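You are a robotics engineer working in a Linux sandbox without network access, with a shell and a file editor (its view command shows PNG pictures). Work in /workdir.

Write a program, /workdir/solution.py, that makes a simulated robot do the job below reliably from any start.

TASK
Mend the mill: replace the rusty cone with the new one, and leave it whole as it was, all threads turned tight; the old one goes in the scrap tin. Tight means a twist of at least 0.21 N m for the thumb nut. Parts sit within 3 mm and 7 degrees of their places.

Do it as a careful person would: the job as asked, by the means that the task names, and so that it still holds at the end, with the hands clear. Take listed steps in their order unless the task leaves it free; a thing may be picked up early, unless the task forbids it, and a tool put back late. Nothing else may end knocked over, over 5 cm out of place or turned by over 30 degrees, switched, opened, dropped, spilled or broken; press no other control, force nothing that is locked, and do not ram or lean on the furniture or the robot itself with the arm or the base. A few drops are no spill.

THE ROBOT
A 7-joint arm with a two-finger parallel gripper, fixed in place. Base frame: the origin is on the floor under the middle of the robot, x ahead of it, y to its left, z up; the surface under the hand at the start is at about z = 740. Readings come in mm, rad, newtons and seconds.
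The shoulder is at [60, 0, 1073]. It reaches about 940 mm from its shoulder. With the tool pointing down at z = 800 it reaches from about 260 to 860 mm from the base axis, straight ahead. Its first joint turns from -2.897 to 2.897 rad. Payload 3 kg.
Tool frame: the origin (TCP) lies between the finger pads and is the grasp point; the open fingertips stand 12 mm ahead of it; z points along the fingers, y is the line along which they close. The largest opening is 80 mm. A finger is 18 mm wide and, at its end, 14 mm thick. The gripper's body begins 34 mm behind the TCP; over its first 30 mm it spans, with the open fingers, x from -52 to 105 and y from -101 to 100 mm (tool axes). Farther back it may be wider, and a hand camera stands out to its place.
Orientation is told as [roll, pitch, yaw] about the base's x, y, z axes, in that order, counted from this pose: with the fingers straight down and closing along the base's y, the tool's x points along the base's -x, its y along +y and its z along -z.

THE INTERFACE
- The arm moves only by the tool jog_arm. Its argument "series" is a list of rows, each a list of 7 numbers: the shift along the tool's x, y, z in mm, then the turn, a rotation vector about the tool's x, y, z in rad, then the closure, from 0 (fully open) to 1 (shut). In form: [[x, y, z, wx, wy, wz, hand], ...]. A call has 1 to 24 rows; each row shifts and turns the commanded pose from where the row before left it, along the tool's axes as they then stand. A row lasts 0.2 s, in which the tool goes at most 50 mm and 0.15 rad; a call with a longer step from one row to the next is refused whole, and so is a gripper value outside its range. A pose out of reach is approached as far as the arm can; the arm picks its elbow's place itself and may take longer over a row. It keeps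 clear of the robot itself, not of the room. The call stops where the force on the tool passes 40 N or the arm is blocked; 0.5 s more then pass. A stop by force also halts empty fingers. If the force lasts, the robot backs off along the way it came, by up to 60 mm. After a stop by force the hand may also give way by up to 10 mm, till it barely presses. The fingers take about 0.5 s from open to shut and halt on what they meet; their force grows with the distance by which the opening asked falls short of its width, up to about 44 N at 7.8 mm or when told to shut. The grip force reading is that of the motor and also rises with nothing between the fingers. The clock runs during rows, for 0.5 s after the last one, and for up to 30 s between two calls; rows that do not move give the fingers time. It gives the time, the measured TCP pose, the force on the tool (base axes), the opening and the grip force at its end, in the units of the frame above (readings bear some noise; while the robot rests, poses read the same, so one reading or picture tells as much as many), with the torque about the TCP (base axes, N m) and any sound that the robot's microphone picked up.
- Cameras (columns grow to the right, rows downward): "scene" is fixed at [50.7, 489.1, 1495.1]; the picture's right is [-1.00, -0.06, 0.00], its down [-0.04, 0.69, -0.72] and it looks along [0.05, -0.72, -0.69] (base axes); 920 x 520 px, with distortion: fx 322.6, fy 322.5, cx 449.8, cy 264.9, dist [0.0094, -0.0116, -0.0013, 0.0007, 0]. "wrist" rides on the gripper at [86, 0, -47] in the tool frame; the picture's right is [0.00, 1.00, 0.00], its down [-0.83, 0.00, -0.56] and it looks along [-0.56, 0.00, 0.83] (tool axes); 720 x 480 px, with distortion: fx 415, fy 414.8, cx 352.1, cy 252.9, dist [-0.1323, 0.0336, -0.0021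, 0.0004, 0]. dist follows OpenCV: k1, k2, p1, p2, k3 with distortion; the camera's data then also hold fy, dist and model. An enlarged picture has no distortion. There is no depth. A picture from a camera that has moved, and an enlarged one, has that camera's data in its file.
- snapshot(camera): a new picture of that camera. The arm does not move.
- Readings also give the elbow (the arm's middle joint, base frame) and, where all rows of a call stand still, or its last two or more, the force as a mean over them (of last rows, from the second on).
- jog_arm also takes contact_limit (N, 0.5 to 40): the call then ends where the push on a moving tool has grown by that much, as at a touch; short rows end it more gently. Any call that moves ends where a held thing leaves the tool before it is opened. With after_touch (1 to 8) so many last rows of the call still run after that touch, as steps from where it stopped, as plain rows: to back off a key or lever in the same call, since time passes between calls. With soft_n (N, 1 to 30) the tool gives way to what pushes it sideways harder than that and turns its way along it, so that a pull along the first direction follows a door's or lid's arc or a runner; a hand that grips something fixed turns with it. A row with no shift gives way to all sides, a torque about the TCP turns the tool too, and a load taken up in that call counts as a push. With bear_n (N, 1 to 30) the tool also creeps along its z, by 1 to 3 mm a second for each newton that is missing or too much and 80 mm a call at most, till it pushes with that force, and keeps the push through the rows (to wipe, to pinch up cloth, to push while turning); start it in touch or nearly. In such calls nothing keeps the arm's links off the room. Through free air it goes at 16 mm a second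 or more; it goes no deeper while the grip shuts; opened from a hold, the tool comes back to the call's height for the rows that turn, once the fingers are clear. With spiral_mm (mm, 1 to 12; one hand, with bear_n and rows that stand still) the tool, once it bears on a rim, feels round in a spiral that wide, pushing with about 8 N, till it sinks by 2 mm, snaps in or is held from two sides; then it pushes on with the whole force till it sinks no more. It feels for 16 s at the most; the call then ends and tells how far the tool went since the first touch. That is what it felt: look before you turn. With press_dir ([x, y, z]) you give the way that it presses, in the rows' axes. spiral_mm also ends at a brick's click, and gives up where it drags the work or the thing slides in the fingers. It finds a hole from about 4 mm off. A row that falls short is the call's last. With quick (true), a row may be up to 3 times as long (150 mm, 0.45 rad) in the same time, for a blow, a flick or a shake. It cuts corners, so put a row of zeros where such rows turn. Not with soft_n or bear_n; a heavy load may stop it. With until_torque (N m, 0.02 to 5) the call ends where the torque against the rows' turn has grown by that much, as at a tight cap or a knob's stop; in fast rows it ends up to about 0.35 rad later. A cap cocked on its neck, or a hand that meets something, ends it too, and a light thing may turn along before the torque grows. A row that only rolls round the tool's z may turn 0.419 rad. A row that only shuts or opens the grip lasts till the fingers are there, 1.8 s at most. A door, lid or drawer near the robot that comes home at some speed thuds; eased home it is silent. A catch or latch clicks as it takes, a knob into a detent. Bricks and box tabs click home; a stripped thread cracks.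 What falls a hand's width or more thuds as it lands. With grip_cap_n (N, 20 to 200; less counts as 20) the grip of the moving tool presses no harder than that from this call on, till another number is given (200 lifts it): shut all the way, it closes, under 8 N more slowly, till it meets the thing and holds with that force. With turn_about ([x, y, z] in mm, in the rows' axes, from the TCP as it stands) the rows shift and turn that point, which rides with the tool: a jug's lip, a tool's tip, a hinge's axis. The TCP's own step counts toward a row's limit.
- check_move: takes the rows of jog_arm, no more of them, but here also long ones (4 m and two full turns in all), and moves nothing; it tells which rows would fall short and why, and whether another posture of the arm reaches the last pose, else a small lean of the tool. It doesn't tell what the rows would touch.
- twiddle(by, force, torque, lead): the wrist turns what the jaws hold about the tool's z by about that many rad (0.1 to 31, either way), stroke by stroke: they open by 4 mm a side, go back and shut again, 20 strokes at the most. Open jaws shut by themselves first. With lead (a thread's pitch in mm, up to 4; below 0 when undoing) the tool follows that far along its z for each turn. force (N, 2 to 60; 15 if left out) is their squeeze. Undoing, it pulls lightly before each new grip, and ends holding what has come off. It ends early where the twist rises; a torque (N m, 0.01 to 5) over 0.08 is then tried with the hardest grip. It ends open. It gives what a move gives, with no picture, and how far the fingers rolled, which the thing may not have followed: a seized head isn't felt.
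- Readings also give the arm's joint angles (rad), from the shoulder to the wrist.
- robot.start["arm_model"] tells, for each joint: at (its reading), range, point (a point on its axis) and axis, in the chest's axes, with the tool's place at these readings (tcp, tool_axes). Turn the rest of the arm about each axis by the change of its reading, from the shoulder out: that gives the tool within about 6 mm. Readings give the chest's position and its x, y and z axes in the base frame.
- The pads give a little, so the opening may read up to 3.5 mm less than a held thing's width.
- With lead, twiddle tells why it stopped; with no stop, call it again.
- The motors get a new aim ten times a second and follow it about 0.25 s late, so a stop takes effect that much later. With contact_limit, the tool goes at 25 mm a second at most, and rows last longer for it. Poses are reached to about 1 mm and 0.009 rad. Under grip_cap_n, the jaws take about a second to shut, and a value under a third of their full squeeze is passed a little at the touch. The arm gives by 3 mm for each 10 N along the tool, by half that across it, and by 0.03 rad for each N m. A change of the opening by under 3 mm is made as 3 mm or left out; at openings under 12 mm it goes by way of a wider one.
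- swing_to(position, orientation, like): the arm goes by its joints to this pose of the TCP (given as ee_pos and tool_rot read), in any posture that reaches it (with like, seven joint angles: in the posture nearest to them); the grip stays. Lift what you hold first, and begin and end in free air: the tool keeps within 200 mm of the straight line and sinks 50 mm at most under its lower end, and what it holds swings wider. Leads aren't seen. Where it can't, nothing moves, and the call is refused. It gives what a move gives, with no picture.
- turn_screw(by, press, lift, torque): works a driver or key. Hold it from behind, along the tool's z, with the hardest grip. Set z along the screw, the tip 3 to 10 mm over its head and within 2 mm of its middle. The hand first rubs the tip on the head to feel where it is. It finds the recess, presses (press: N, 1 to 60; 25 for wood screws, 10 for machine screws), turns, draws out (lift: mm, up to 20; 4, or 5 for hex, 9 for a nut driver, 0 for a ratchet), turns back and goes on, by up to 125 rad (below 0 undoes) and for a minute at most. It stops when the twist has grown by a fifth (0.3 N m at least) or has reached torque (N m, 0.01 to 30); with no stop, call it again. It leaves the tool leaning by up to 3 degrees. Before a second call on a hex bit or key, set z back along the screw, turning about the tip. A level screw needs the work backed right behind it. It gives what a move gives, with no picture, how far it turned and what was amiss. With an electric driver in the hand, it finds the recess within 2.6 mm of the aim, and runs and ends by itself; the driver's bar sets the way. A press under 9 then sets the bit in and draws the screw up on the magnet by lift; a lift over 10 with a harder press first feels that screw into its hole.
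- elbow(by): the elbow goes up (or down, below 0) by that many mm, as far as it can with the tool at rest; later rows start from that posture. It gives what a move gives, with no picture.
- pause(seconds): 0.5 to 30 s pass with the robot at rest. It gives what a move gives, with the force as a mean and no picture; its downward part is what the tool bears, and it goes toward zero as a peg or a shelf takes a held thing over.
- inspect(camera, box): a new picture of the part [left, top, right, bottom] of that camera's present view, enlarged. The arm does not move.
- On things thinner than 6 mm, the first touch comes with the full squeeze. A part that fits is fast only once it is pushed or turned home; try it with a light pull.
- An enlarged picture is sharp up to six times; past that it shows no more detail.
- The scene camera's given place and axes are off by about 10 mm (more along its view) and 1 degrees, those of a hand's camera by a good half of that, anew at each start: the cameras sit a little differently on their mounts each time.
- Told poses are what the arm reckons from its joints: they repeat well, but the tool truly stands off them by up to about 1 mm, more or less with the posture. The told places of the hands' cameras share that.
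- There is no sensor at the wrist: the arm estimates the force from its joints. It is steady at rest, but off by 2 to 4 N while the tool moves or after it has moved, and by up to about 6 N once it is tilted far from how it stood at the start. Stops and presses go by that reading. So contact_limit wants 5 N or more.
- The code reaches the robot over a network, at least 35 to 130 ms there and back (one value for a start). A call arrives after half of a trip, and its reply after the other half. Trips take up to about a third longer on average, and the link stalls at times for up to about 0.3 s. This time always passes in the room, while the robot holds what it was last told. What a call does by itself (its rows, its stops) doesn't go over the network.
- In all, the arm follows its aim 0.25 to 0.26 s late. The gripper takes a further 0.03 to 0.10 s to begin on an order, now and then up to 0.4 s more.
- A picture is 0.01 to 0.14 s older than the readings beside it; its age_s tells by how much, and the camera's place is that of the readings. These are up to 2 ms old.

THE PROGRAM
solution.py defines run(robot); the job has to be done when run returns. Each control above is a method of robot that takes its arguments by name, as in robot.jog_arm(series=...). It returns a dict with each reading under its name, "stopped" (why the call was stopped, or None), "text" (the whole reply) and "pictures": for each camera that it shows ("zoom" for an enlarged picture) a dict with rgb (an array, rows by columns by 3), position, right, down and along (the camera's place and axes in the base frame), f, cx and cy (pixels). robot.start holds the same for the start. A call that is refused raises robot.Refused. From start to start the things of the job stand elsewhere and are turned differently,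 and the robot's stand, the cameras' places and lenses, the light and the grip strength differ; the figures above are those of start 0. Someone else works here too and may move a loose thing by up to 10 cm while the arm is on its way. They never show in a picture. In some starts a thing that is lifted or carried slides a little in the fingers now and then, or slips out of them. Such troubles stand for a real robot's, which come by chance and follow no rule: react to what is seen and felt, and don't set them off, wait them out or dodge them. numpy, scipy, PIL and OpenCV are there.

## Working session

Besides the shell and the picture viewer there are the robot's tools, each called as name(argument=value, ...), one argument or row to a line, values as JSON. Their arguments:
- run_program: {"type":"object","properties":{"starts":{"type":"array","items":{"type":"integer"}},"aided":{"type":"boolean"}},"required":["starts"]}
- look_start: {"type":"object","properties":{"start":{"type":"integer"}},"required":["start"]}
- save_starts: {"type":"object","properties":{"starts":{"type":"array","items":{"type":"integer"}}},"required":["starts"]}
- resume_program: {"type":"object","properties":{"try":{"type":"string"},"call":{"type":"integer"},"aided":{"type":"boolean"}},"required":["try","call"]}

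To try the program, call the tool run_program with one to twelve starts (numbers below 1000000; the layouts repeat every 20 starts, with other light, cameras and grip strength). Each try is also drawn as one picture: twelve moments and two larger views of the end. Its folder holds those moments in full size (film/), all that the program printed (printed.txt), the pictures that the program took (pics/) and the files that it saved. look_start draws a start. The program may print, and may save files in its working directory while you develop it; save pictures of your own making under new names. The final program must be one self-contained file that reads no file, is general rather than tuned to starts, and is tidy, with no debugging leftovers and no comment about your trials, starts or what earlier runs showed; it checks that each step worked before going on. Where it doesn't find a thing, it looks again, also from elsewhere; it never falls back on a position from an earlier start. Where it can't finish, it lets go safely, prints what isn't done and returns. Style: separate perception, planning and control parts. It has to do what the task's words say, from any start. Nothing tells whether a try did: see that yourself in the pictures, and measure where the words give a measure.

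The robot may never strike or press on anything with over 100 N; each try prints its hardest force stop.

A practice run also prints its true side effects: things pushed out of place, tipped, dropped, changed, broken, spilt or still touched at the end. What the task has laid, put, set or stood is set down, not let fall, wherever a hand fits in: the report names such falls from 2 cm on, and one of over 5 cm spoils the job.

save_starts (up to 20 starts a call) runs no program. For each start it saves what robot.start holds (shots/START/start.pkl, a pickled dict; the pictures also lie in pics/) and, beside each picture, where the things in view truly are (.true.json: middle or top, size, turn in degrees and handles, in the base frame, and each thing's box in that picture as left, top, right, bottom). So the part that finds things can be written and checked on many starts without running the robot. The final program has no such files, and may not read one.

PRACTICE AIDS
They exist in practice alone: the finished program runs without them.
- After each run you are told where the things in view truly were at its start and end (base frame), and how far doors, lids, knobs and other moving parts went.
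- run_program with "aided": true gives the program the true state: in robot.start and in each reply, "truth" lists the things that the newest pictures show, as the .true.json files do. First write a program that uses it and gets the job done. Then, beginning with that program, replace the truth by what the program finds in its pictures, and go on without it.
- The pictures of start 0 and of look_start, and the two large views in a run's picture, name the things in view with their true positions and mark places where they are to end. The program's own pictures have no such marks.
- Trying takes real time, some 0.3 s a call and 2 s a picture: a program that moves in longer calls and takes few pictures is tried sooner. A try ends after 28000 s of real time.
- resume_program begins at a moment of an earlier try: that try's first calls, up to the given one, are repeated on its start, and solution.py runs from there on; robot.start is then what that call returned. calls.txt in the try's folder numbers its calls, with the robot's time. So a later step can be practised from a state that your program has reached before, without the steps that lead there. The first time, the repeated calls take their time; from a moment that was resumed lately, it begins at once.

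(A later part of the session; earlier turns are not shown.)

View /workdir/v/a.png

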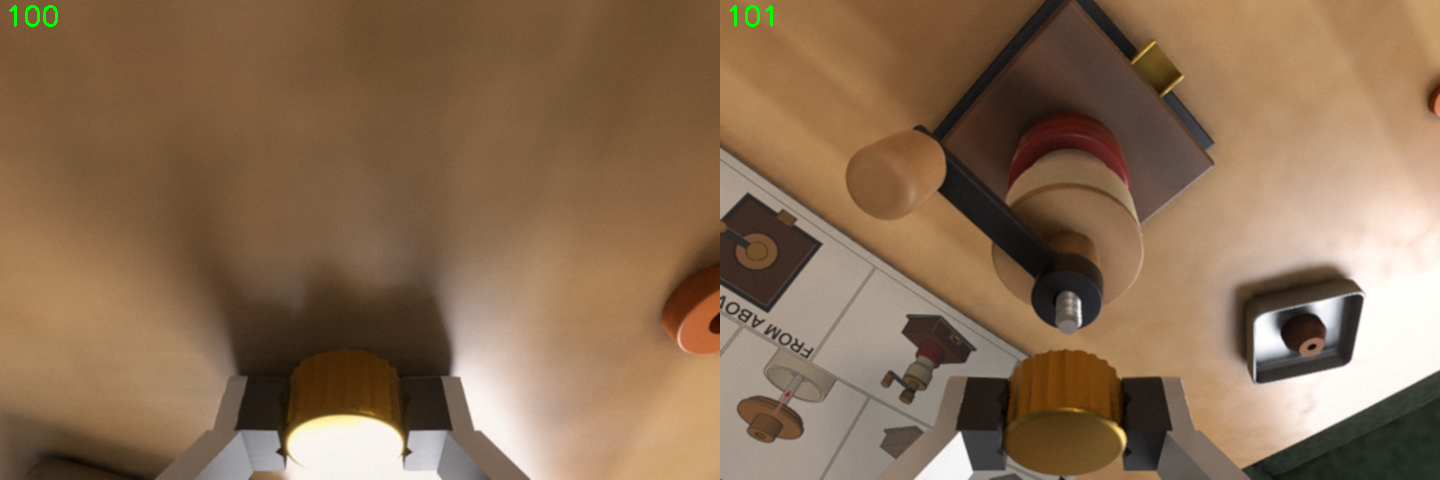

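```bash
cd /workdir; wc -l src/*; cat src/0_head.py src/1_shapes.py
```

```text
   56 src/0_head.py
  217 src/1_shapes.py
  554 src/2_see.py
  337 src/3_plan.py
  591 src/4_job.py
 1755 total
"""Mend the poppy mill: strip the shaft, swap the rusty cone for the new one, rebuild, tighten.

The file has four parts: the shapes of the things, perception (pictures to poses), planning
(grips, parking places and paths) and control (moves and the steps of the job).
Lengths are in mm, angles in rad, poses are 4 x 4 matrices in the robot's base frame.
"""
from contextlib import suppress
from copy import copy
from dataclasses import dataclass, replace
from functools import cache

import cv2
import numpy as np
from scipy.spatial.transform import Rotation

UP = np.array([0.0, 0.0, 1.0])
QUARTER = np.pi / 2


def frame(position=(0, 0, 0), turn=(0, 0, 0)):
    """A pose from a position and a rotation vector."""
    pose = np.eye(4)
    pose[:3, :3] = cv2.Rodrigues(np.array(turn, float))[0]
    pose[:3, 3] = position
    return pose


def standing(x, y, z, yaw=0.0):
    return frame((x, y, z), (0, 0, yaw))


def apply(pose, points):
    return np.asarray(points, float) @ pose[:3, :3].T + pose[:3, 3]


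def wrap(angle, period=2 * np.pi):
    return (angle + period / 2) % period - period / 2


def heading(vector):
    return float(np.arctan2(vector[1], vector[0]))


def flat(angle):
    """The level unit vector with this heading."""
    return np.array([np.cos(angle), np.sin(angle), 0.0])


def grid(*axes):
    return np.stack(np.meshgrid(*axes, indexing="ij"), -1).reshape(-1, len(axes))


def span(low, high, step):
    return np.linspace(low, high, int(np.ceil(abs(high - low) / step)) + 1)


# ======================================================================================
# Shapes
# ======================================================================================

@dataclass(frozen=True)
class Lathe:
    """A solid turned about z. Wall and bore are (radius, z) corners from the foot up."""
    wall: tuple
    bore: tuple = ()
    at: tuple = (0, 0, 0)

    def inside(self, points, slack=0.7):
        x, y, z = np.moveaxis(points - self.at, -1, 0)
        radius = np.hypot(x, y)
        radii, heights = np.array(self.wall, float).T
        outer = np.minimum(np.interp(z - slack, heights, radii, 0, 0),
                           np.interp(z + slack, heights, radii, 0, 0))
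        solid = radius < outer - slack
        if self.bore:
            radii, heights = np.array(self.bore, float).T
            solid &= radius > np.interp(z, heights, radii, -9, -9) + slack
        return solid

    def edges(self, eye, step):
        """Points and directions of the rims, and of the flanks as seen from the eye."""
        eye = eye - self.at
        mouths = [c for c in self.bore[:1] if eye[2] < c[1] <= self.wall[0][1]]
        mouths += [c for c in self.bore[-1:] if eye[2] > c[1] >= self.wall[-1][1]]
        points, tangents = [], []
        for radius, z in (*self.wall, *mouths):
            angle = span(0, 2 * np.pi, min(step / radius, 0.35))[1:]
            ring = np.stack([np.cos(angle), np.sin(angle), 0 * angle], 1)
            points.append(ring * radius + z * UP)
            tangents.append(np.cross(UP, ring))
        for (r0, z0), (r1, z1) in zip(self.wall, self.wall[1:]):
            if z1 - z0 < 3:
                continue
            slope = (r1 - r0) / (z1 - z0)
            cosine = (r0 + slope * (eye[2] - z0)) / max(np.hypot(*eye[:2]), 1e-6)
            if abs(cosine) < 0.98:
                z = span(z0 + 1, z1 - 1, step)[:, None]
                for side in (-1, 1):
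                    out = flat(heading(eye) + side * np.arccos(cosine))
                    points.append(out * (r0 + slope * (z - z0)) + z * UP)
                    tangents.append(np.tile(out * slope + UP, (len(z), 1)))
        return np.vstack(points) + self.at, np.vstack(tangents)

    def surface(self, step):
        corners = np.array([(0, self.wall[0][1]), *self.wall, (0, self.wall[-1][1])], float)
        points = []
        for a, b in zip(corners, corners[1:]):
            for radius, z in np.linspace(a, b, int(np.linalg.norm(b - a) / step) + 2):
                angle = span(0, 2 * np.pi, step / max(radius, 1))
                points.append(np.stack([radius * np.cos(angle), radius * np.sin(angle), z + 0 * angle], 1))
        return np.vstack(points) + self.at


@dataclass(frozen=True)
class Block:
    """A box between two corners; its edges are taken to end `corner` short of each other."""
    low: tuple
    high: tuple
    corner: float = 1.0
    at: tuple = (0, 0, 0)

    def inside(self, points, slack=0.7):
        points = points - self.at
        return np.all((points > np.add(self.low, slack)) & (points < np.subtract(self.high, slack)), -1)

    def edges(self, eye, step):
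        """Points and directions of the level edges."""
        points = []
        for along in (0, 1):
            axes = list(zip(self.low, self.high))
            axes[along] = span(self.low[along] + self.corner, self.high[along] - self.corner, step)
            points.append(grid(*axes))
        tangents = [np.tile(np.eye(3)[along], (len(p), 1)) for along, p in enumerate(points)]
        return np.vstack(points) + self.at, np.vstack(tangents)

    def surface(self, step):
        points = grid(*(span(a, b, step) for a, b in zip(self.low, self.high)))
        return points[~self.inside(points + self.at, 0.1)] + self.at


def outline(solids, eye, step):
    """The edge points of a body that the eye sees, with their directions, in the body's frame."""
    points, tangents = map(np.vstack, zip(*(solid.edges(eye, step) for solid in solids)))
    sight = eye - points
    sight /= np.linalg.norm(sight, axis=1, keepdims=True)
    rays = points[:, None] + sight[:, None] * (1.5 * 1.16 ** np.arange(34))[:, None]
    seen = ~np.any([solid.inside(rays).any(1) for solid in solids], 0)
    return points[seen], tangents[seen]


@cache
def skin(solids, step=4.0):
    """Points all over a body's surface."""
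    return np.vstack([solid.surface(step) for solid in solids])


def tube(radius, low, high, bore=0.0):
    return Lathe(((radius, low), (radius, high)), ((bore, low), (bore, high)) if bore else ())


@dataclass(frozen=True, eq=False)
class Thing:
    """Something to be found. Its own frame has the origin in the middle of its foot, z up."""
    name: str
    solids: tuple              # the shape that shows in pictures
    tint: tuple                # ranges of hue (degrees), saturation and lightness against the table's
    tilts: tuple = (0.0,)      # the ways it can rest, as turns about its x
    period: float = 0.0        # the turn about its z after which it looks the same; 0 if it is round
    envelope: tuple = ()       # the room it takes up, where that is more than the shape
    least: float = 0.4         # the share of its outline that a picture has to confirm
    cover: float = 0.05        # the share of the picture round it that has to have its tint
    lying: tuple = ()          # the shape that shows when it lies on its side, where that is another

    def shape(self, pose):
        return self.lying if self.lying and abs(pose[2, 2]) < 0.5 else self.solids

    @property
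    def bulk(self):
        return skin(self.envelope or self.solids)

    def middle(self, pose):
        return apply(pose, (self.bulk.min(0) + self.bulk.max(0)) / 2)

    def resting(self, tilt, yaw, spot):
        """Its pose when it rests in this way with its middle over a point of a level surface."""
        pose = frame(turn=(0, 0, yaw)) @ frame(turn=(tilt, 0, 0))
        pose[:3, 3] = spot - np.array([*self.middle(pose)[:2], apply(pose, self.bulk)[:, 2].min()])
        return pose


@dataclass(frozen=True, eq=False)
class Part(Thing):
    """A part that goes on the mill's shaft."""
    seat: float = 0.0          # height of its foot over the table when it is on the mill
    hold: tuple = ()           # x, height and width of the grip that takes it off and puts it on
    handle: tuple = ()         # the same for the grip that only shifts it or turns it over
    lean: float = 0.0          # lean of the hand at which the shaft passes behind the fingers
    entry: float = 0.0         # height of the bore that first meets the shaft

    @property
    def girth(self):
        return max(self.hold[2], self.handle[2])


ANY = (-999, 999)
BRASS = ((-14, 30), (1.12, 9), ANY)
STEEL = (ANY, (0, 0.6), (0.25, 9))
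BLACK = (ANY, (0, 0.7), (0, 0.65))
RED = ((-70, -18), (0.7, 9), ANY)
BROWN = ((-70, -7), (0.3, 9), (0, 0.85))
CREAM = ((-12, 30), (0.3, 1.4), (0.5, 9))
BEECH = ((-16, 4), (0.6, 1.5), (0.35, 9))

LEAN = np.radians(42)
ROLLING = (0.0, QUARTER, np.pi)
NUT = Part("thumb nut", (Lathe(((14.8, 0), (14.8, 17.2)), ((4.2, 0), (4.2, 13))),), BRASS, ROLLING,
           seat=170, hold=(0, 11.5, 30), handle=(0, 11, 30))
CRANK = Part("crank", (tube(11.9, 0, 12, 4.5), Block((10, -6, 1), (72, 6, 4.7)),
                       Lathe(((10, 4.7), (10, 32), (7.6, 34.4)), at=(64, 0, 0))),
             BLACK, (0.0, QUARTER, -QUARTER), 2 * np.pi, least=0.35,
             seat=158, hold=(0, 11, 24), handle=(64, 22, 20))
LID = Part("lid", (tube(25.8, 0, 6, 4.5), tube(29.6, 6, 10), tube(12, 10, 24.3, 4.5)), BEECH,
           (0.0, np.pi, np.pi - 0.68), seat=134, hold=(0, 21, 24), handle=(0, 8, 59))
HOPPER = Part("hopper", (Lathe(((23.3, 0), (23.3, 10), (29.7, 28), (29.7, 56)), ((19.8, 0), (26.4, 28), (26.4, 56))),),
              CREAM, ROLLING, seat=84, hold=(0, 49, 59), handle=(0, 42, 59), lean=LEAN)
WORM = Part("feed worm", (tube(10, 4, 48), tube(8, 48, 55, 4.5)), STEEL, (0.0, QUARTER),
            envelope=(tube(10, 0, 55),), least=0.28, lying=(tube(8.2, 0, 55, 4.5),),
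            seat=77, hold=(0, 43, 20), handle=(0, 34, 20), lean=LEAN)
HOUSING = Part("housing", (Lathe(((31.5, 0), (31.5, 34.6)), ((28, 0), (28, 30))), tube(19, 36, 52.3, 15)),
               RED, ROLLING, seat=48, hold=(0, 53, 38), handle=(0, 22, 63), lean=LEAN, entry=33)
RING = Part("grinding ring", (Lathe(((27, 0), (27, 26.1)), ((21.5, 0), (14.4, 26.1))),), STEEL, ROLLING,
            seat=53, hold=(0, 32.5, 54), handle=(0, 15, 54), lean=LEAN, entry=13)
NEW_CONE = Part("new cone", (Lathe(((19.9, 0), (19.9, 10), (11.3, 24.2)), ((4.5, 0), (4.5, 24.2))),),
                STEEL, (*ROLLING, QUARTER + 0.54), least=0.25,
                seat=53, hold=(0, 16, 40), handle=(0, 7, 40), lean=LEAN)
OLD_CONE = replace(NEW_CONE, name="rusty cone", tint=BROWN)
STACK = (OLD_CONE, RING, HOUSING, WORM, HOPPER, LID, CRANK, NUT)
MENDED = (NEW_CONE, *STACK[1:])

BOX_TOP, BOX_HALF, SHAFT_TOP = 48.0, 62.2, 183.0
SHAFT = (tube(28.1, 48, 52.3), Lathe(((4, 53), (4, 180.4), (2.9, SHAFT_TOP))))
MILL = Thing("mill", (Block((-70.2, -70.2, 4), (70.2, 70.2, 5.5), 6),
                      Block((-BOX_HALF, -BOX_HALF, 5.5), (BOX_HALF, BOX_HALF, 45.6), 6), *SHAFT),
             BROWN, period=QUARTER, least=0.35, cover=0.2,
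             envelope=(Block((-71, -71, 0), (71, 71, 7)), Block((-63, -63, 0), (63, 63, BOX_TOP)), *SHAFT,
                       Block((-81, -16, 0), (81, 16, 30)), Block((-16, -81, 0), (16, 81, 30))))

TIN_FLOOR, TIN_HALF = 4.0, 47.0
TIN = Thing("scrap tin", (Block((-49.5, -49.5, 0.5), (49.5, 49.5, 21.5), 8),), STEEL, period=QUARTER,
            least=0.5, cover=0.2,
            envelope=(Block((-50, -50, 0), (50, 50, TIN_FLOOR)),
                      Block((-50, -50, 0), (50, -TIN_HALF, 22)), Block((-50, TIN_HALF, 0), (50, 50, 22)),
                      Block((-50, -50, 0), (-TIN_HALF, 50, 22)), Block((TIN_HALF, -50, 0), (50, 50, 22))))

PAD_AHEAD = 3.0                # the middle of the pads lies this far along the tool's z
HAND = (Block((-31, -101, -100), (31, 101, -34)), Block((-57, -15, -88), (-31, 15, -48)),
        Block((31, -5, -95), (80, 5, -68)), Block((75, -14, -82), (109, 14, -48)),
        tube(48, -160, -100), tube(60, -260, -160))


def mill_with(parts):
    """The mill as it looks with these parts seated; the crank may point anywhere and is left out."""
    seated = [replace(solid, at=(0, 0, part.seat)) for part in parts if part.period == 0 for solid in part.solids]
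    return replace(MILL, solids=MILL.solids + tuple(seated))


@cache
def finger(side, opening):
    """Points on one finger, in the tool's frame."""
    x, depth, z = grid(span(-9, 9, 5), span(0, 1, 0.25), span(-34, 12, 5)).T
    return np.stack([x, side * (opening / 2 + depth * np.interp(z, (-34, -6, 12), (27, 17, 14))), z], 1)
```

```bash
cd /workdir; cat src/2_see.py
```

```text
# ======================================================================================
# Perception
# ======================================================================================

def sample(image, pixels):
    """Bilinear values of an image at an array of pixels whose last axis is (column, row)."""
    count = pixels.size // 2
    maps = np.resize(pixels.astype(np.float32), (count // 256 + 1, 256, 2))
    values = cv2.remap(image, maps, None, cv2.INTER_LINEAR).reshape(-1, *image.shape[2:])
    return values[:count].reshape(pixels.shape[:-1] + image.shape[2:])


def against_wood(lab):
    """Hue, saturation and lightness of a picture, relative to those of the table top in it."""
    light, a, b = np.moveaxis(lab, 2, 0)
    hue, saturation = np.degrees(np.arctan2(b, a)), np.hypot(a, b) / (light + 16)
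    wood = (hue > 58) & (hue < 92) & (saturation > 0.18) & (light > 25)
    if not wood.any():
        wood = ~wood
    return (wrap(hue - np.median(hue[wood]), 360), saturation / max(np.median(saturation[wood]), 0.1),
            light / max(np.median(light[wood]), 1))


class View:
    """One wrist picture. `mount` leads from the camera's told pose to its true one."""

    def __init__(self, picture, mount):
        self.rgb = picture["rgb"]
        self.mount = mount
        self.told = frame(picture["position"])
        axes = np.array([picture["right"], picture["down"], picture["along"]]).T
        self.told[:3, :3] = Rotation.from_matrix(axes).as_matrix()
        self.focal = np.array([picture["f"], picture.get("fy", picture["f"])])
        self.centre = np.array([picture["cx"], picture["cy"]])
        self.distortion = np.array(picture.get("dist", [0] * 5), float)
        lab = cv2.cvtColor(self.rgb.astype(np.float32) / 255, cv2.COLOR_RGB2Lab)
        self.lab = cv2.GaussianBlur(lab, (0, 0), 0.8)
        self.colours = against_wood(cv2.GaussianBlur(lab, (0, 0), 1.4))
        self.clear = np.zeros(self.rgb.shape[:2], np.float32)
        self.clear[3:-3, 3:-3] = 1
        self._fields = {}

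    @property
    def pose(self):
        return self.told @ self.mount

    def lens(self, points):
        """Pixels of points given in the camera's frame."""
        x, y = np.moveaxis(points[..., :2] / np.maximum(points[..., 2:], 1.0), -1, 0)
        k1, k2, p1, p2, k3 = self.distortion
        r2 = np.minimum(x * x + y * y, 3.0)
        k = 1 + r2 * (k1 + r2 * (k2 + r2 * k3))
        u = x * k + 2 * p1 * x * y + p2 * (r2 + 2 * x * x)
        v = y * k + 2 * p2 * x * y + p1 * (r2 + 2 * y * y)
        return np.clip(np.stack([u, v], -1) * self.focal + self.centre, -5000, 5000)

    def pixels(self, points):
        return self.lens(apply(np.linalg.inv(self.pose), points))

    def scale(self, point):
        """Pixels to the mm at a point."""
        return self.focal[0] / np.linalg.norm(point - self.pose[:3, 3])

    def without(self, *bodies, margin=3):
        """The same picture, less the parts that these convex clouds of points cover."""
        view = copy(self)
        view.clear, view._fields = self.clear.copy(), {}
        for points in bodies:
            points = apply(np.linalg.inv(self.pose), points)
            pixels = self.lens(points[points[:, 2] > 10])
            if len(pixels):
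                hull = cv2.convexHull(pixels.round().astype(np.int32))
                cv2.fillConvexPoly(view.clear, hull, 0)
                cv2.polylines(view.clear, [hull], True, 0, 2 * margin)
        return view

    def tinted(self, tint):
        """1 where hue, saturation and lightness, taken against the table's, lie in these ranges."""
        inside = [(channel > low) & (channel < high) for channel, (low, high) in zip(self.colours, tint)]
        return np.all(inside, 0) * self.clear

    def edge_field(self, blur):
        """Edge strength (0 to 1) and direction at each pixel, as a vector of twice the angle."""
        if blur not in self._fields:
            gx = cv2.Sobel(self.lab, cv2.CV_32F, 1, 0, scale=1 / 8)
            gy = cv2.Sobel(self.lab, cv2.CV_32F, 0, 1, scale=1 / 8)
            double = np.dstack([(gx * gx - gy * gy).sum(2), 2 * (gx * gy).sum(2)])
            double /= np.linalg.norm(double, axis=2, keepdims=True) + 2.5
            self._fields[blur] = cv2.GaussianBlur(double * self.clear[..., None], (0, 0), blur)
        return self._fields[blur]

    def edge_offsets(self, pixels, normals, reach):
        """Distance along each normal to the best edge within reach, and trust in it."""
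        steps = span(-reach - 1, reach + 1, 0.5)
        sideways = normals[:, None, None, ::-1] * [-1, 1] * np.array([-1.3, 0, 1.3])[:, None]
        strips = pixels[:, None, None] + normals[:, None, None] * steps[:, None, None] + sideways
        colours = sample(self.lab, strips).mean(2)
        slope = np.linalg.norm(colours[:, 2:] - colours[:, :-2], axis=2)
        before, middle, after = slope[:, :-2], slope[:, 1:-1], slope[:, 2:]
        strength = middle ** 2 / (middle ** 2 + 6) * ((middle > before) & (middle >= after))
        best = np.argmax(strength * np.exp(-0.5 * (steps[2:-2] / reach) ** 2), 1)
        a, b, c, trust = (v[np.arange(len(best)), best] for v in (before, middle, after, strength))
        offsets = steps[2:-2][best] + 0.25 * np.clip((c - a) / np.maximum(2 * b - a - c, 1e-6), -1, 1)
        return offsets, trust * (sample(self.clear, pixels) > 0.99)


def image_edges(view, solids, to_camera, spacing=6.0):
    """A body's visible edge points, their pixels and their normals in the picture."""
    eye = np.linalg.inv(to_camera)[:3, 3]
    points, tangents = outline(solids, eye, spacing * np.linalg.norm(eye) / view.focal[0])
    pixels = view.lens(apply(to_camera, points))
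    along = view.lens(apply(to_camera, points + 0.1 * tangents)) - pixels
    along /= np.linalg.norm(along, axis=1, keepdims=True) + 1e-9
    return points, pixels, along[:, ::-1] * [1, -1]


def agreement(view, pixels, normals, blur):
    """How well the picture has an edge at each model pixel: 1 is fully, 0 is chance."""
    nx, ny = normals.T
    return (sample(view.edge_field(blur), pixels) * np.stack([nx * nx - ny * ny, 2 * nx * ny], 1)).sum(-1)


def support(view, solids, pose):
    """The share of a body's outline that the picture confirms, and how much outline that is."""
    _, pixels, normals = image_edges(view, solids, np.linalg.inv(view.pose) @ pose, 3.0)
    visible = sample(view.clear, pixels) > 0.99
    if visible.mean() < 0.25:
        return 0.0, 0
    return agreement(view, pixels[visible], normals[visible], 0.6).mean(), visible.sum()


def sweep(view, solids, pose, shifts, step):
    """The best of some shifts of a pose, which lie `step` apart, and its score."""
    blur = np.clip(round(1.2 * step * view.scale(pose[:3, 3])) / 2, 1, 6)
    points, _, normals = image_edges(view, solids, np.linalg.inv(view.pose) @ pose, 4 + blur)
    pixels = view.pixels(apply(pose, points) + shifts[:, None])
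    visible = sample(view.clear, pixels).sum(1)
    scores = agreement(view, pixels, normals, blur).sum(1) / np.maximum(visible, 0.6 * len(points))
    return frame(shifts[np.argmax(scores)]) @ pose, scores.max()


def fit_edges(views, solids, to_camera, freedom, reaches=(6, 4, 2, 2)):
    """Parameters x for which the outline at to_camera(x, view) lies on the pictures' edges.

    `freedom` is the spread expected of each parameter about zero."""
    freedom = np.array(freedom, float)
    x = np.zeros(len(freedom))
    for reach in reaches:
        rows, offsets, trust = [], [], []
        for view in views:
            points, pixels, normals = image_edges(view, solids, to_camera(x, view))
            nudged = [view.lens(apply(to_camera(x + d, view), points)) for d in np.diag(freedom / 100)]
            rows.append(100 * np.stack([((n - pixels) * normals).sum(1) for n in nudged], 1))
            for gathered, new in zip((offsets, trust), view.edge_offsets(pixels, normals, reach)):
                gathered.append(new)
        rows, offsets, trust = np.vstack(rows), np.hstack(offsets), np.hstack(trust)
        step = np.zeros(len(x))
        for scale in reach * np.array([1, 0.6, 0.4, 0.3, 0.25]):
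            weighted = rows.T * trust / (1 + ((offsets - rows @ step) / scale) ** 2) ** 2
            step = np.linalg.solve(weighted @ rows + np.eye(len(x)), weighted @ offsets - x / freedom)
        x = x + step * freedom
    return x


SLIDE = ((5, 0, 0, 0, 0, 0), (0, 5, 0, 0, 0, 0))
RISE = ((0, 0, 5, 0, 0, 0),)
SPIN = ((0, 0, 0, 0, 0, 0.1),)


def refine(view, solids, pose, moves, reaches=(6, 4, 2, 2)):
    """Fit a pose to a picture. `moves` are the ways it may be off, each a shift and a turn."""
    moves = np.array(moves, float)

    def moved(x):
        change = x @ moves
        result = frame(pose[:3, 3] + change[:3], change[3:])
        result[:3, :3] = result[:3, :3] @ pose[:3, :3]
        return result

    to_camera = np.linalg.inv(view.pose)
    return moved(fit_edges([view], solids, lambda x, _: to_camera @ moved(x), np.ones(len(moves)), reaches))


def marks(view, thing, pose):
    """The share of a thing's outline that a picture confirms at a pose, and the weight of that sighting.

    The weight grows with the confirmed outline and with how well the thing's tint stands out there."""
    share, length = support(view, thing.shape(pose), pose)
    pixels = view.pixels(apply(pose, thing.bulk[::3]))
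    hull = cv2.convexHull(pixels.astype(np.float32))[:, 0]
    rim = np.linspace(hull, np.roll(hull, 1, 0), 5).reshape(-1, 2) - hull.mean(0)
    outside = hull.mean(0) + rim * (1.25 + 4 / (np.linalg.norm(rim, axis=1, keepdims=True) + 1e-6))
    tinted = view.tinted(thing.tint)
    within, beside = (sample(tinted, p).sum() / max(sample(view.clear, p).sum(), 1) for p in (pixels, outside))
    if within < 0.15:
        return 0.0, 0.0
    return share, (share - 0.6 * thing.least) * length * within * (1.2 - beside) ** 2


def evidence(view, thing, pose):
    """How strongly a picture speaks for a thing at a pose; 0 if outline or colour don't fit."""
    share, weight = marks(view, thing, pose)
    return weight if share >= thing.least else 0.0


def settle(view, thing, pose, reaches=(6, 4, 2, 2)):
    """Fit the pose of a thing at rest to a picture."""
    is_round = thing.period == 0 and abs(pose[2, 2]) > 0.99
    return refine(view, thing.shape(pose), pose, SLIDE if is_round else SLIDE + SPIN, reaches)


def promising(view, thing, spots):
    """Those spots over which the picture has the thing's colour and some edges."""
    size = np.ptp(thing.bulk, axis=0)
    middles = spots + UP * min(size) / 2
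    pixels = view.pixels(middles)
    seen = sample(view.clear, pixels) > 0.5
    if not seen.any():
        return spots[seen]
    window = (int(1.2 * size[0] * view.scale(middles[seen].mean(0))),) * 2
    edges = cv2.blur(np.linalg.norm(view.edge_field(0.6), axis=2), window)
    tinted = cv2.blur(view.tinted(thing.tint), window)
    return spots[seen & (sample(tinted, pixels) > thing.cover) & (sample(edges, pixels) > 3 / window[0])]


def guesses(view, thing, spots, step, tilts=None, count=6):
    """Poses at rest over some spots that suit a picture's edges best, a few for each way of resting."""
    spots = promising(view, thing, spots)
    turn = 2 * step / np.ptp(thing.bulk, axis=0).max() * 1.5
    tiles = np.column_stack([(spots[:, :2] - spots[:, :2].min(0, initial=1e6)) // 70, spots[:, 2]])
    for tilt in tilts or thing.tilts:
        coarse = []
        for tile in np.unique(tiles, axis=0):
            near = spots[(tiles == tile).all(1)]
            for yaw in span(0, thing.period or (2 * np.pi if abs(np.sin(tilt)) > 0.1 else 0), turn):
                pose = thing.resting(tilt, yaw, near.mean(0))
                coarse.append(sweep(view, thing.shape(pose), pose, near - near.mean(0), step))
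        for pose, _ in sorted(coarse, key=lambda found: -found[1])[:count]:
            yield settle(view, thing, pose)


def search(view, thing, spots, step):
    """Poses in which a picture shows a thing upright over some spots, the likeliest first."""
    sightings = [(evidence(view, thing, pose), pose) for pose in guesses(view, thing, spots, step, (0.0,))]
    return [pose for weight, pose in sorted(sightings, key=lambda found: -found[0]) if weight > 0]


def calibrate(views, mill):
    """Fit the camera's mount, which the views share, and the whole mill's pose to views from all sides."""
    mount, solids = views[0].mount, mill_with(STACK).solids
    shifts = []
    for view in views:
        axes = view.pose[:3, :3]
        shifted, _ = sweep(view, solids, mill, grid(span(-36, 36, 3), span(-36, 36, 3)) @ axes[:, :2].T, 3)
        shifts.append((axes[:, :2].T, axes[:, :2].T @ (shifted - mill)[:3, 3]))
    system = np.vstack([np.hstack([axes[:, :2], -np.eye(2)]) for axes, _ in shifts])
    rough = np.linalg.lstsq(system, np.hstack([shift for _, shift in shifts]), rcond=None)[0]
    mill = frame((*rough[:2], 0)) @ mill
    mount[:] = mount @ frame((*rough[2:], 0))

    def to_camera(x, view):
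        return np.linalg.inv(view.pose @ frame(x[:3], x[3:6])) @ mill @ standing(*x[6:])

    x = fit_edges(views, solids, to_camera, (8, 8, 10, 0.015, 0.015, 0.015, 8, 8, 5, 0.05),
                  (14, 12, 10, 8, 6, 4, 3, 2, 2))
    mount[:] = mount @ frame(x[:3], x[3:6])
    return mill @ standing(*x[6:])


def held_pose(view, part, tool, grip):
    """The pose of a held part in the tool's frame as the picture shows it, or None.

    A shift along the line of sight is hard to see, and is believed only where it fits clearly better."""
    x, y, z = tool[:3, :3].T
    pose = tool @ grip
    across = np.cross(y, part.middle(pose) - view.pose[:3, 3])
    across /= np.linalg.norm(across)
    fits = []
    for doubt, ways in ((0.0, []), (0.05, [across]), (0.15, [x, z])):
        shifts = grid(*[span(-9, 9, 1)] * len(ways)) @ np.array(ways) if ways else np.zeros((1, 3))
        moves = [(*way, 0, 0, 0) for way in (y, *(ways or [across]))]
        fit = refine(view, part.solids, sweep(view, part.solids, pose, shifts, 1)[0], moves, (6, 4, 3, 2))
        fits.append((support(view, part.solids, fit)[0] - doubt, fit))
    share, pose = max(fits, key=lambda entry: entry[0])
    return np.linalg.inv(tool) @ pose if share > 0.6 * part.least else None


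CELL = 2.0
SEAT_PLAY, CRANK_PLAY = 2.5, np.radians(5)
WOOD = ((-9, 9), (0.5, 1.4), (0.35, 9))
PLACES = "seated", "on the shaft", "on the box", "in the tin", "on the table"
SEATED, ON_SHAFT, ON_BOX, IN_TIN, ON_TABLE = PLACES


def is_upright(pose):
    return pose[2, 2] > 0.95


def around(centre, radius, step):
    offsets = grid(span(-radius, radius, step), span(-radius, radius, step))
    return np.asarray(centre)[:2] + offsets[np.hypot(*offsets.T) <= radius]


class Scene:
    """What is known of the table: the poses of the things, and where its top has been seen bare."""

    def __init__(self, mill):
        self.table = mill[2, 3]
        self.poses = {MILL: mill}
        self.crank_turn = 0.0
        self.poses.update({part: self.seat(part) for part in STACK})
        self.corner = mill[:2, 3] - 640
        axes = [span(start, start + 1280, CELL) for start in self.corner]
        self.cells = grid(*axes, [self.table]).reshape(len(axes[0]), -1, 3)
        self.bare = np.zeros(self.cells.shape[:2], np.uint8)

    # ---- where things are

    def body(self, thing):
        return apply(self.poses[thing], thing.bulk)

    def middle(self, thing):
        return thing.middle(self.poses[thing])

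    def over(self, thing, half, points):
        """Which points lie over the square of this half width in the middle of a thing."""
        if thing not in self.poses:
            return np.zeros(len(points), bool)
        pose = self.poses[thing]
        return np.abs((points[:, :2] - pose[:2, 3]) @ pose[:2, :2]).max(1) < half

    def levels(self, points):
        """The height of the surface on which something would rest at each point."""
        return (self.table + BOX_TOP * self.over(MILL, BOX_HALF, points)
                + TIN_FLOOR * self.over(TIN, TIN_HALF, points))

    def seat(self, part):
        """The pose that a part has on the whole mill."""
        return self.poses[MILL] @ standing(0, 0, part.seat, self.crank_turn if part is CRANK else 0)

    def crank_error(self):
        return wrap(heading(self.poses[CRANK][:, 0]) - heading(self.seat(CRANK)[:, 0]))

    def is_on_shaft(self, pose):
        return is_upright(pose) and np.hypot(*(pose - self.poses[MILL])[:2, 3]) < 5

    def is_shaft_spot(self, thing, spot):
        return isinstance(thing, Part) and self.is_on_shaft(frame(spot))

    def spot_of(self, thing):
        """The point to look at for a thing: its middle, or the shaft where it is on that."""
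        middle, pose = self.middle(thing), self.poses[thing]
        return np.array([*pose[:2, 3], middle[2]]) if self.is_on_shaft(pose) else middle

    def place_of(self, part):
        pose, middle = self.poses[part], self.middle(part)[None]
        if self.is_on_shaft(pose):
            askew = part is CRANK and abs(self.crank_error()) > CRANK_PLAY
            return SEATED if abs(pose[2, 3] - self.table - part.seat) < SEAT_PLAY and not askew else ON_SHAFT
        if self.over(MILL, BOX_HALF, middle)[0]:
            return ON_BOX
        return IN_TIN if self.over(TIN, TIN_HALF, middle)[0] else ON_TABLE

    def parts(self, *places):
        return [thing for thing in self.poses if isinstance(thing, Part) and self.place_of(thing) in places]

    def is_at(self, part, place):
        return part in self.parts(place) and (place == IN_TIN or is_upright(self.poses[part]))

    def riders(self, thing):
        """The parts that go along when this thing is moved."""
        return self.parts(*{MILL: (SEATED, ON_SHAFT, ON_BOX), TIN: (IN_TIN,)}.get(thing, ()))

    def put(self, thing, pose):
        """Note a new sighting. Pictures can't tell how a round or square thing is turned, so keep that."""
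        before = self.poses.get(thing)
        if before is not None and is_upright(pose) and is_upright(before):
            turn = heading(pose[:, 0]) - heading(before[:, 0])
            pose = pose @ frame(turn=(0, 0, (wrap(turn, thing.period) if thing.period else 0) - turn))
            for rider in self.riders(thing):
                self.poses[rider] = pose @ np.linalg.inv(before) @ self.poses[rider]
        self.poses[thing] = pose

    # ---- the map of the table

    def cell(self, points):
        index = ((points[:, :2] - self.corner) / CELL).round().astype(int)
        return tuple(np.clip(index, 0, len(self.bare) - 1).T)

    def add_to_map(self, view):
        view = view.without(*(self.body(thing) for thing in self.poses))
        wood = cv2.erode(view.tinted(WOOD), np.ones((3, 3)))
        self.bare |= sample(wood, view.pixels(self.cells)) > 0.99

    def tops(self, things):
        """A map of the heights of these things over the table."""
        heights = np.zeros(self.bare.shape, np.float32)
        for thing in things:
            points = self.body(thing)
            np.maximum.at(heights, self.cell(points), points[:, 2] - self.table)
        return cv2.morphologyEx(heights, cv2.MORPH_CLOSE, np.ones((3, 3)))

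    def clear_map_under(self, thing):
        self.bare |= cv2.dilate((self.tops([thing]) > 0).astype(np.uint8), disc(7))

    def clutter(self):
        """A map of how high unknown things may be: low near bare table, rising away from it."""
        bare = cv2.morphologyEx(self.bare, cv2.MORPH_CLOSE, np.ones((3, 3)))
        _, labels, stats, _ = cv2.connectedComponentsWithStats(cv2.erode(bare, disc(6)), connectivity=4)
        main = labels == 1 + np.argmax([*stats[1:, cv2.CC_STAT_AREA], 0])
        bare &= cv2.dilate(main.astype(np.uint8), disc(12))
        inward = CELL * cv2.distanceTransform(1 - bare, cv2.DIST_L2, 5)
        return np.where(bare, 0, np.clip(1.4 * inward, 28, 270)).astype(np.float32)

    # ---- finding things in pictures

    def looks(self, thing):
        return mill_with(self.parts(SEATED)) if thing is MILL else thing

    def alone(self, view, thing, spot):
        """A picture less the parts that could hide a thing at a spot, or be mistaken for it."""
        if self.is_shaft_spot(thing, spot):
            others = [part for part in self.parts(SEATED, ON_SHAFT) if part.seat > thing.seat]
        else:
            others = set(self.parts(*PLACES)) - {thing, *self.riders(thing)}
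        return view.without(*map(self.body, others))

    def spots(self, thing, centre, radius, step):
        """Points of the surfaces near a centre on which a thing may rest."""
        points = around(centre, radius, step)
        points = points[self.clutter()[self.cell(points)] < 75]
        levels = self.levels(points) if isinstance(thing, Part) else np.full(len(points), self.table)
        return np.column_stack([points, levels])

    def sight(self, view, thing, centre, radius):
        """Poses in which a picture shows a thing upright near a point, the likeliest first."""
        step = np.clip(np.ptp(thing.bulk, axis=0).max() / 14, 2, 6)
        view = view.without(*(self.body(other) for other in self.poses if other not in (thing, MILL)))
        return search(view, thing, self.spots(thing, centre, radius, step), step)

    def locate(self, views, thing):
        """Note where several pictures agree that a thing stands upright on the table."""
        sightings = [(evidence(view, thing, pose), index, pose) for index, view in enumerate(views)
                     for pose in self.sight(view, thing, self.middle(MILL), 480)]
        best = 0.0
        for weight, index, pose in sightings:
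            seconds = {other: second for second, other, near in sightings
                       if other != index and np.linalg.norm((near - pose)[:3, 3]) < 6}
            if seconds and weight + sum(seconds.values()) > best:
                best, self.poses[thing] = weight + sum(seconds.values()), pose

    def without_parts(self, view):
        return view.without(*map(self.body, self.parts(*PLACES)), margin=7)

    def changes(self, view, before, thing):
        """Points where a thing may lie that an earlier picture from the same place doesn't show."""
        views = self.without_parts(view), before
        pixels = [each.pixels(self.cells) for each in views]
        seen = np.all([sample(each.clear, at) > 0.99 for each, at in zip(views, pixels)], 0)
        now, then = (unshaded(sample(each.lab, at)) for each, at in zip(views, pixels))
        change = np.min([np.linalg.norm(now - np.roll(then, shift, (0, 1)), axis=2)
                         for shift in grid((-1, 0, 1), (-1, 0, 1))], 0)
        changed = cv2.morphologyEx(np.uint8(seen & (change > 7)), cv2.MORPH_CLOSE, disc(6))
        count, labels = cv2.connectedComponents(cv2.morphologyEx(changed, cv2.MORPH_OPEN, disc(3)))
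        eye, half = view.pose[:3, 3], np.ptp(thing.bulk, axis=0).min() / 2
        found = []
        for blob in (labels == label for label in range(1, count)):
            ray = self.cells[blob].mean(0) - eye
            low, high = (eye + ray * (1 + (level + half) / ray[2]) for level in (0, BOX_TOP))
            point = high if self.over(MILL, BOX_HALF, high[None])[0] else low
            if blob.sum() * CELL ** 2 > 120 and self.clutter()[self.cell(point[None])][0] < 75:
                found.append((change[blob].sum(), point))
        return [point for _, point in sorted(found, key=lambda entry: -entry[0])]

    def shaft_guesses(self, view, part):
        """Poses on the shaft that suit a picture: the crank may point anywhere and sag, the others may be stuck."""
        seat = self.seat(part)
        if part is not CRANK:
            lifts = span(4, min(SHAFT_TOP - part.seat, 36), 1)[:, None] * UP
            return [seat, sweep(view, part.solids, seat, lifts, 1)[0]]
        starts = [seat @ frame(turn=(0, 0, yaw)) @ frame(turn=(0, sag, 0))
                  for yaw in span(0, 2 * np.pi, 0.07) for sag in (0, 0.12)]
        return [max((sweep(view, CRANK.solids, start, np.zeros((1, 3)), 3) for start in starts),
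                    key=lambda found: found[1])[0]]

    def fit(self, view, thing, pose):
        """The pose near this one that suits a picture best."""
        if not isinstance(thing, Part):
            return settle(view, self.looks(thing), pose, (8, 6, 4, 2, 2))
        if not self.is_on_shaft(pose):
            return settle(view, thing, pose)
        if thing is CRANK:
            return refine(view, CRANK.solids, pose, SPIN + ((0, 0, 0, *0.1 * pose[:3, 1]),), (10, 8, 6, 4, 2, 2))
        return refine(view, thing.solids, pose, RISE, (3, 2, 2))

    def recognise(self, views, thing, spot):
        """Note the pose of a thing near a spot that pictures from several sides agree on; False if none."""
        looks, size = self.looks(thing), np.ptp(thing.bulk, axis=0).max()
        views = [self.alone(view, thing, spot) for view in views]
        on_shaft = self.is_shaft_spot(thing, spot)
        if on_shaft:
            poses = [pose for view in views for pose in self.shaft_guesses(view, thing)]
        else:
            step = np.clip(size / 22, 2, 6)
            spots = self.spots(thing, spot, 20 + size / 3, step)
            poses = [pose for view in views for pose in guesses(view, looks, spots, step, count=2)]
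        best, found = 0.0, None
        for pose in poses:
            fits = [self.fit(view, thing, pose) for view in views]
            shares, weights = np.array([marks(view, looks, fit) for view, fit in zip(views, fits)]).T
            middles = np.array([thing.middle(fit) for fit in fits])
            strays = np.linalg.norm(middles - np.median(middles, 0), axis=1)
            weight = np.sum(weights * np.exp(-(strays / 3) ** 2))
            if on_shaft and pose[2, 3] > self.seat(thing)[2, 3] + SEAT_PLAY:
                weight *= 0.6
            if np.median(shares) > 0.9 * thing.least and weight > best:
                best, found = weight, central(thing, fits)
        if found is not None:
            self.put(thing, found)
        return found is not None

    def confirm(self, view, thing):
        """Bring a thing's pose up to date from a close picture; False unless it is about as expected."""
        spot, looks, before = self.spot_of(thing), self.looks(thing), self.poses[thing]
        view = self.alone(view, thing, spot)
        starts = [before]
        if not self.is_shaft_spot(thing, spot):
            shifts = np.pad(around((0, 0), 8, 1.5), ((0, 0), (0, 1)))
            starts.append(sweep(view, looks.shape(before), before, shifts, 1.5)[0])
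        pose = max((self.fit(view, thing, start) for start in starts), key=lambda fit: evidence(view, looks, fit))
        if evidence(view, looks, pose) == 0 or abs(pose[2, 3] - before[2, 3]) > SEAT_PLAY:
            return False
        self.put(thing, pose)
        return True


def central(thing, poses):
    """That one of some poses which lies nearest to the others."""
    points = np.array([apply(pose, thing.bulk[::20]) for pose in poses])
    return poses[np.argmin(np.linalg.norm(points[:, None] - points, axis=3).sum((1, 2)))]


def unshaded(lab):
    """An image of colour and of local contrast, in which soft shadows hardly show."""
    light = lab[..., :1] + 16
    contrast = np.log(light[..., 0]) - cv2.GaussianBlur(np.log(light[..., 0]), (0, 0), 4)
    return np.dstack([70 * lab[..., 1:] / light, 50 * contrast])


def disc(radius):
    size = 2 * int(round(radius / CELL)) + 1
    return cv2.getStructuringElement(cv2.MORPH_ELLIPSE, (size, size))
```

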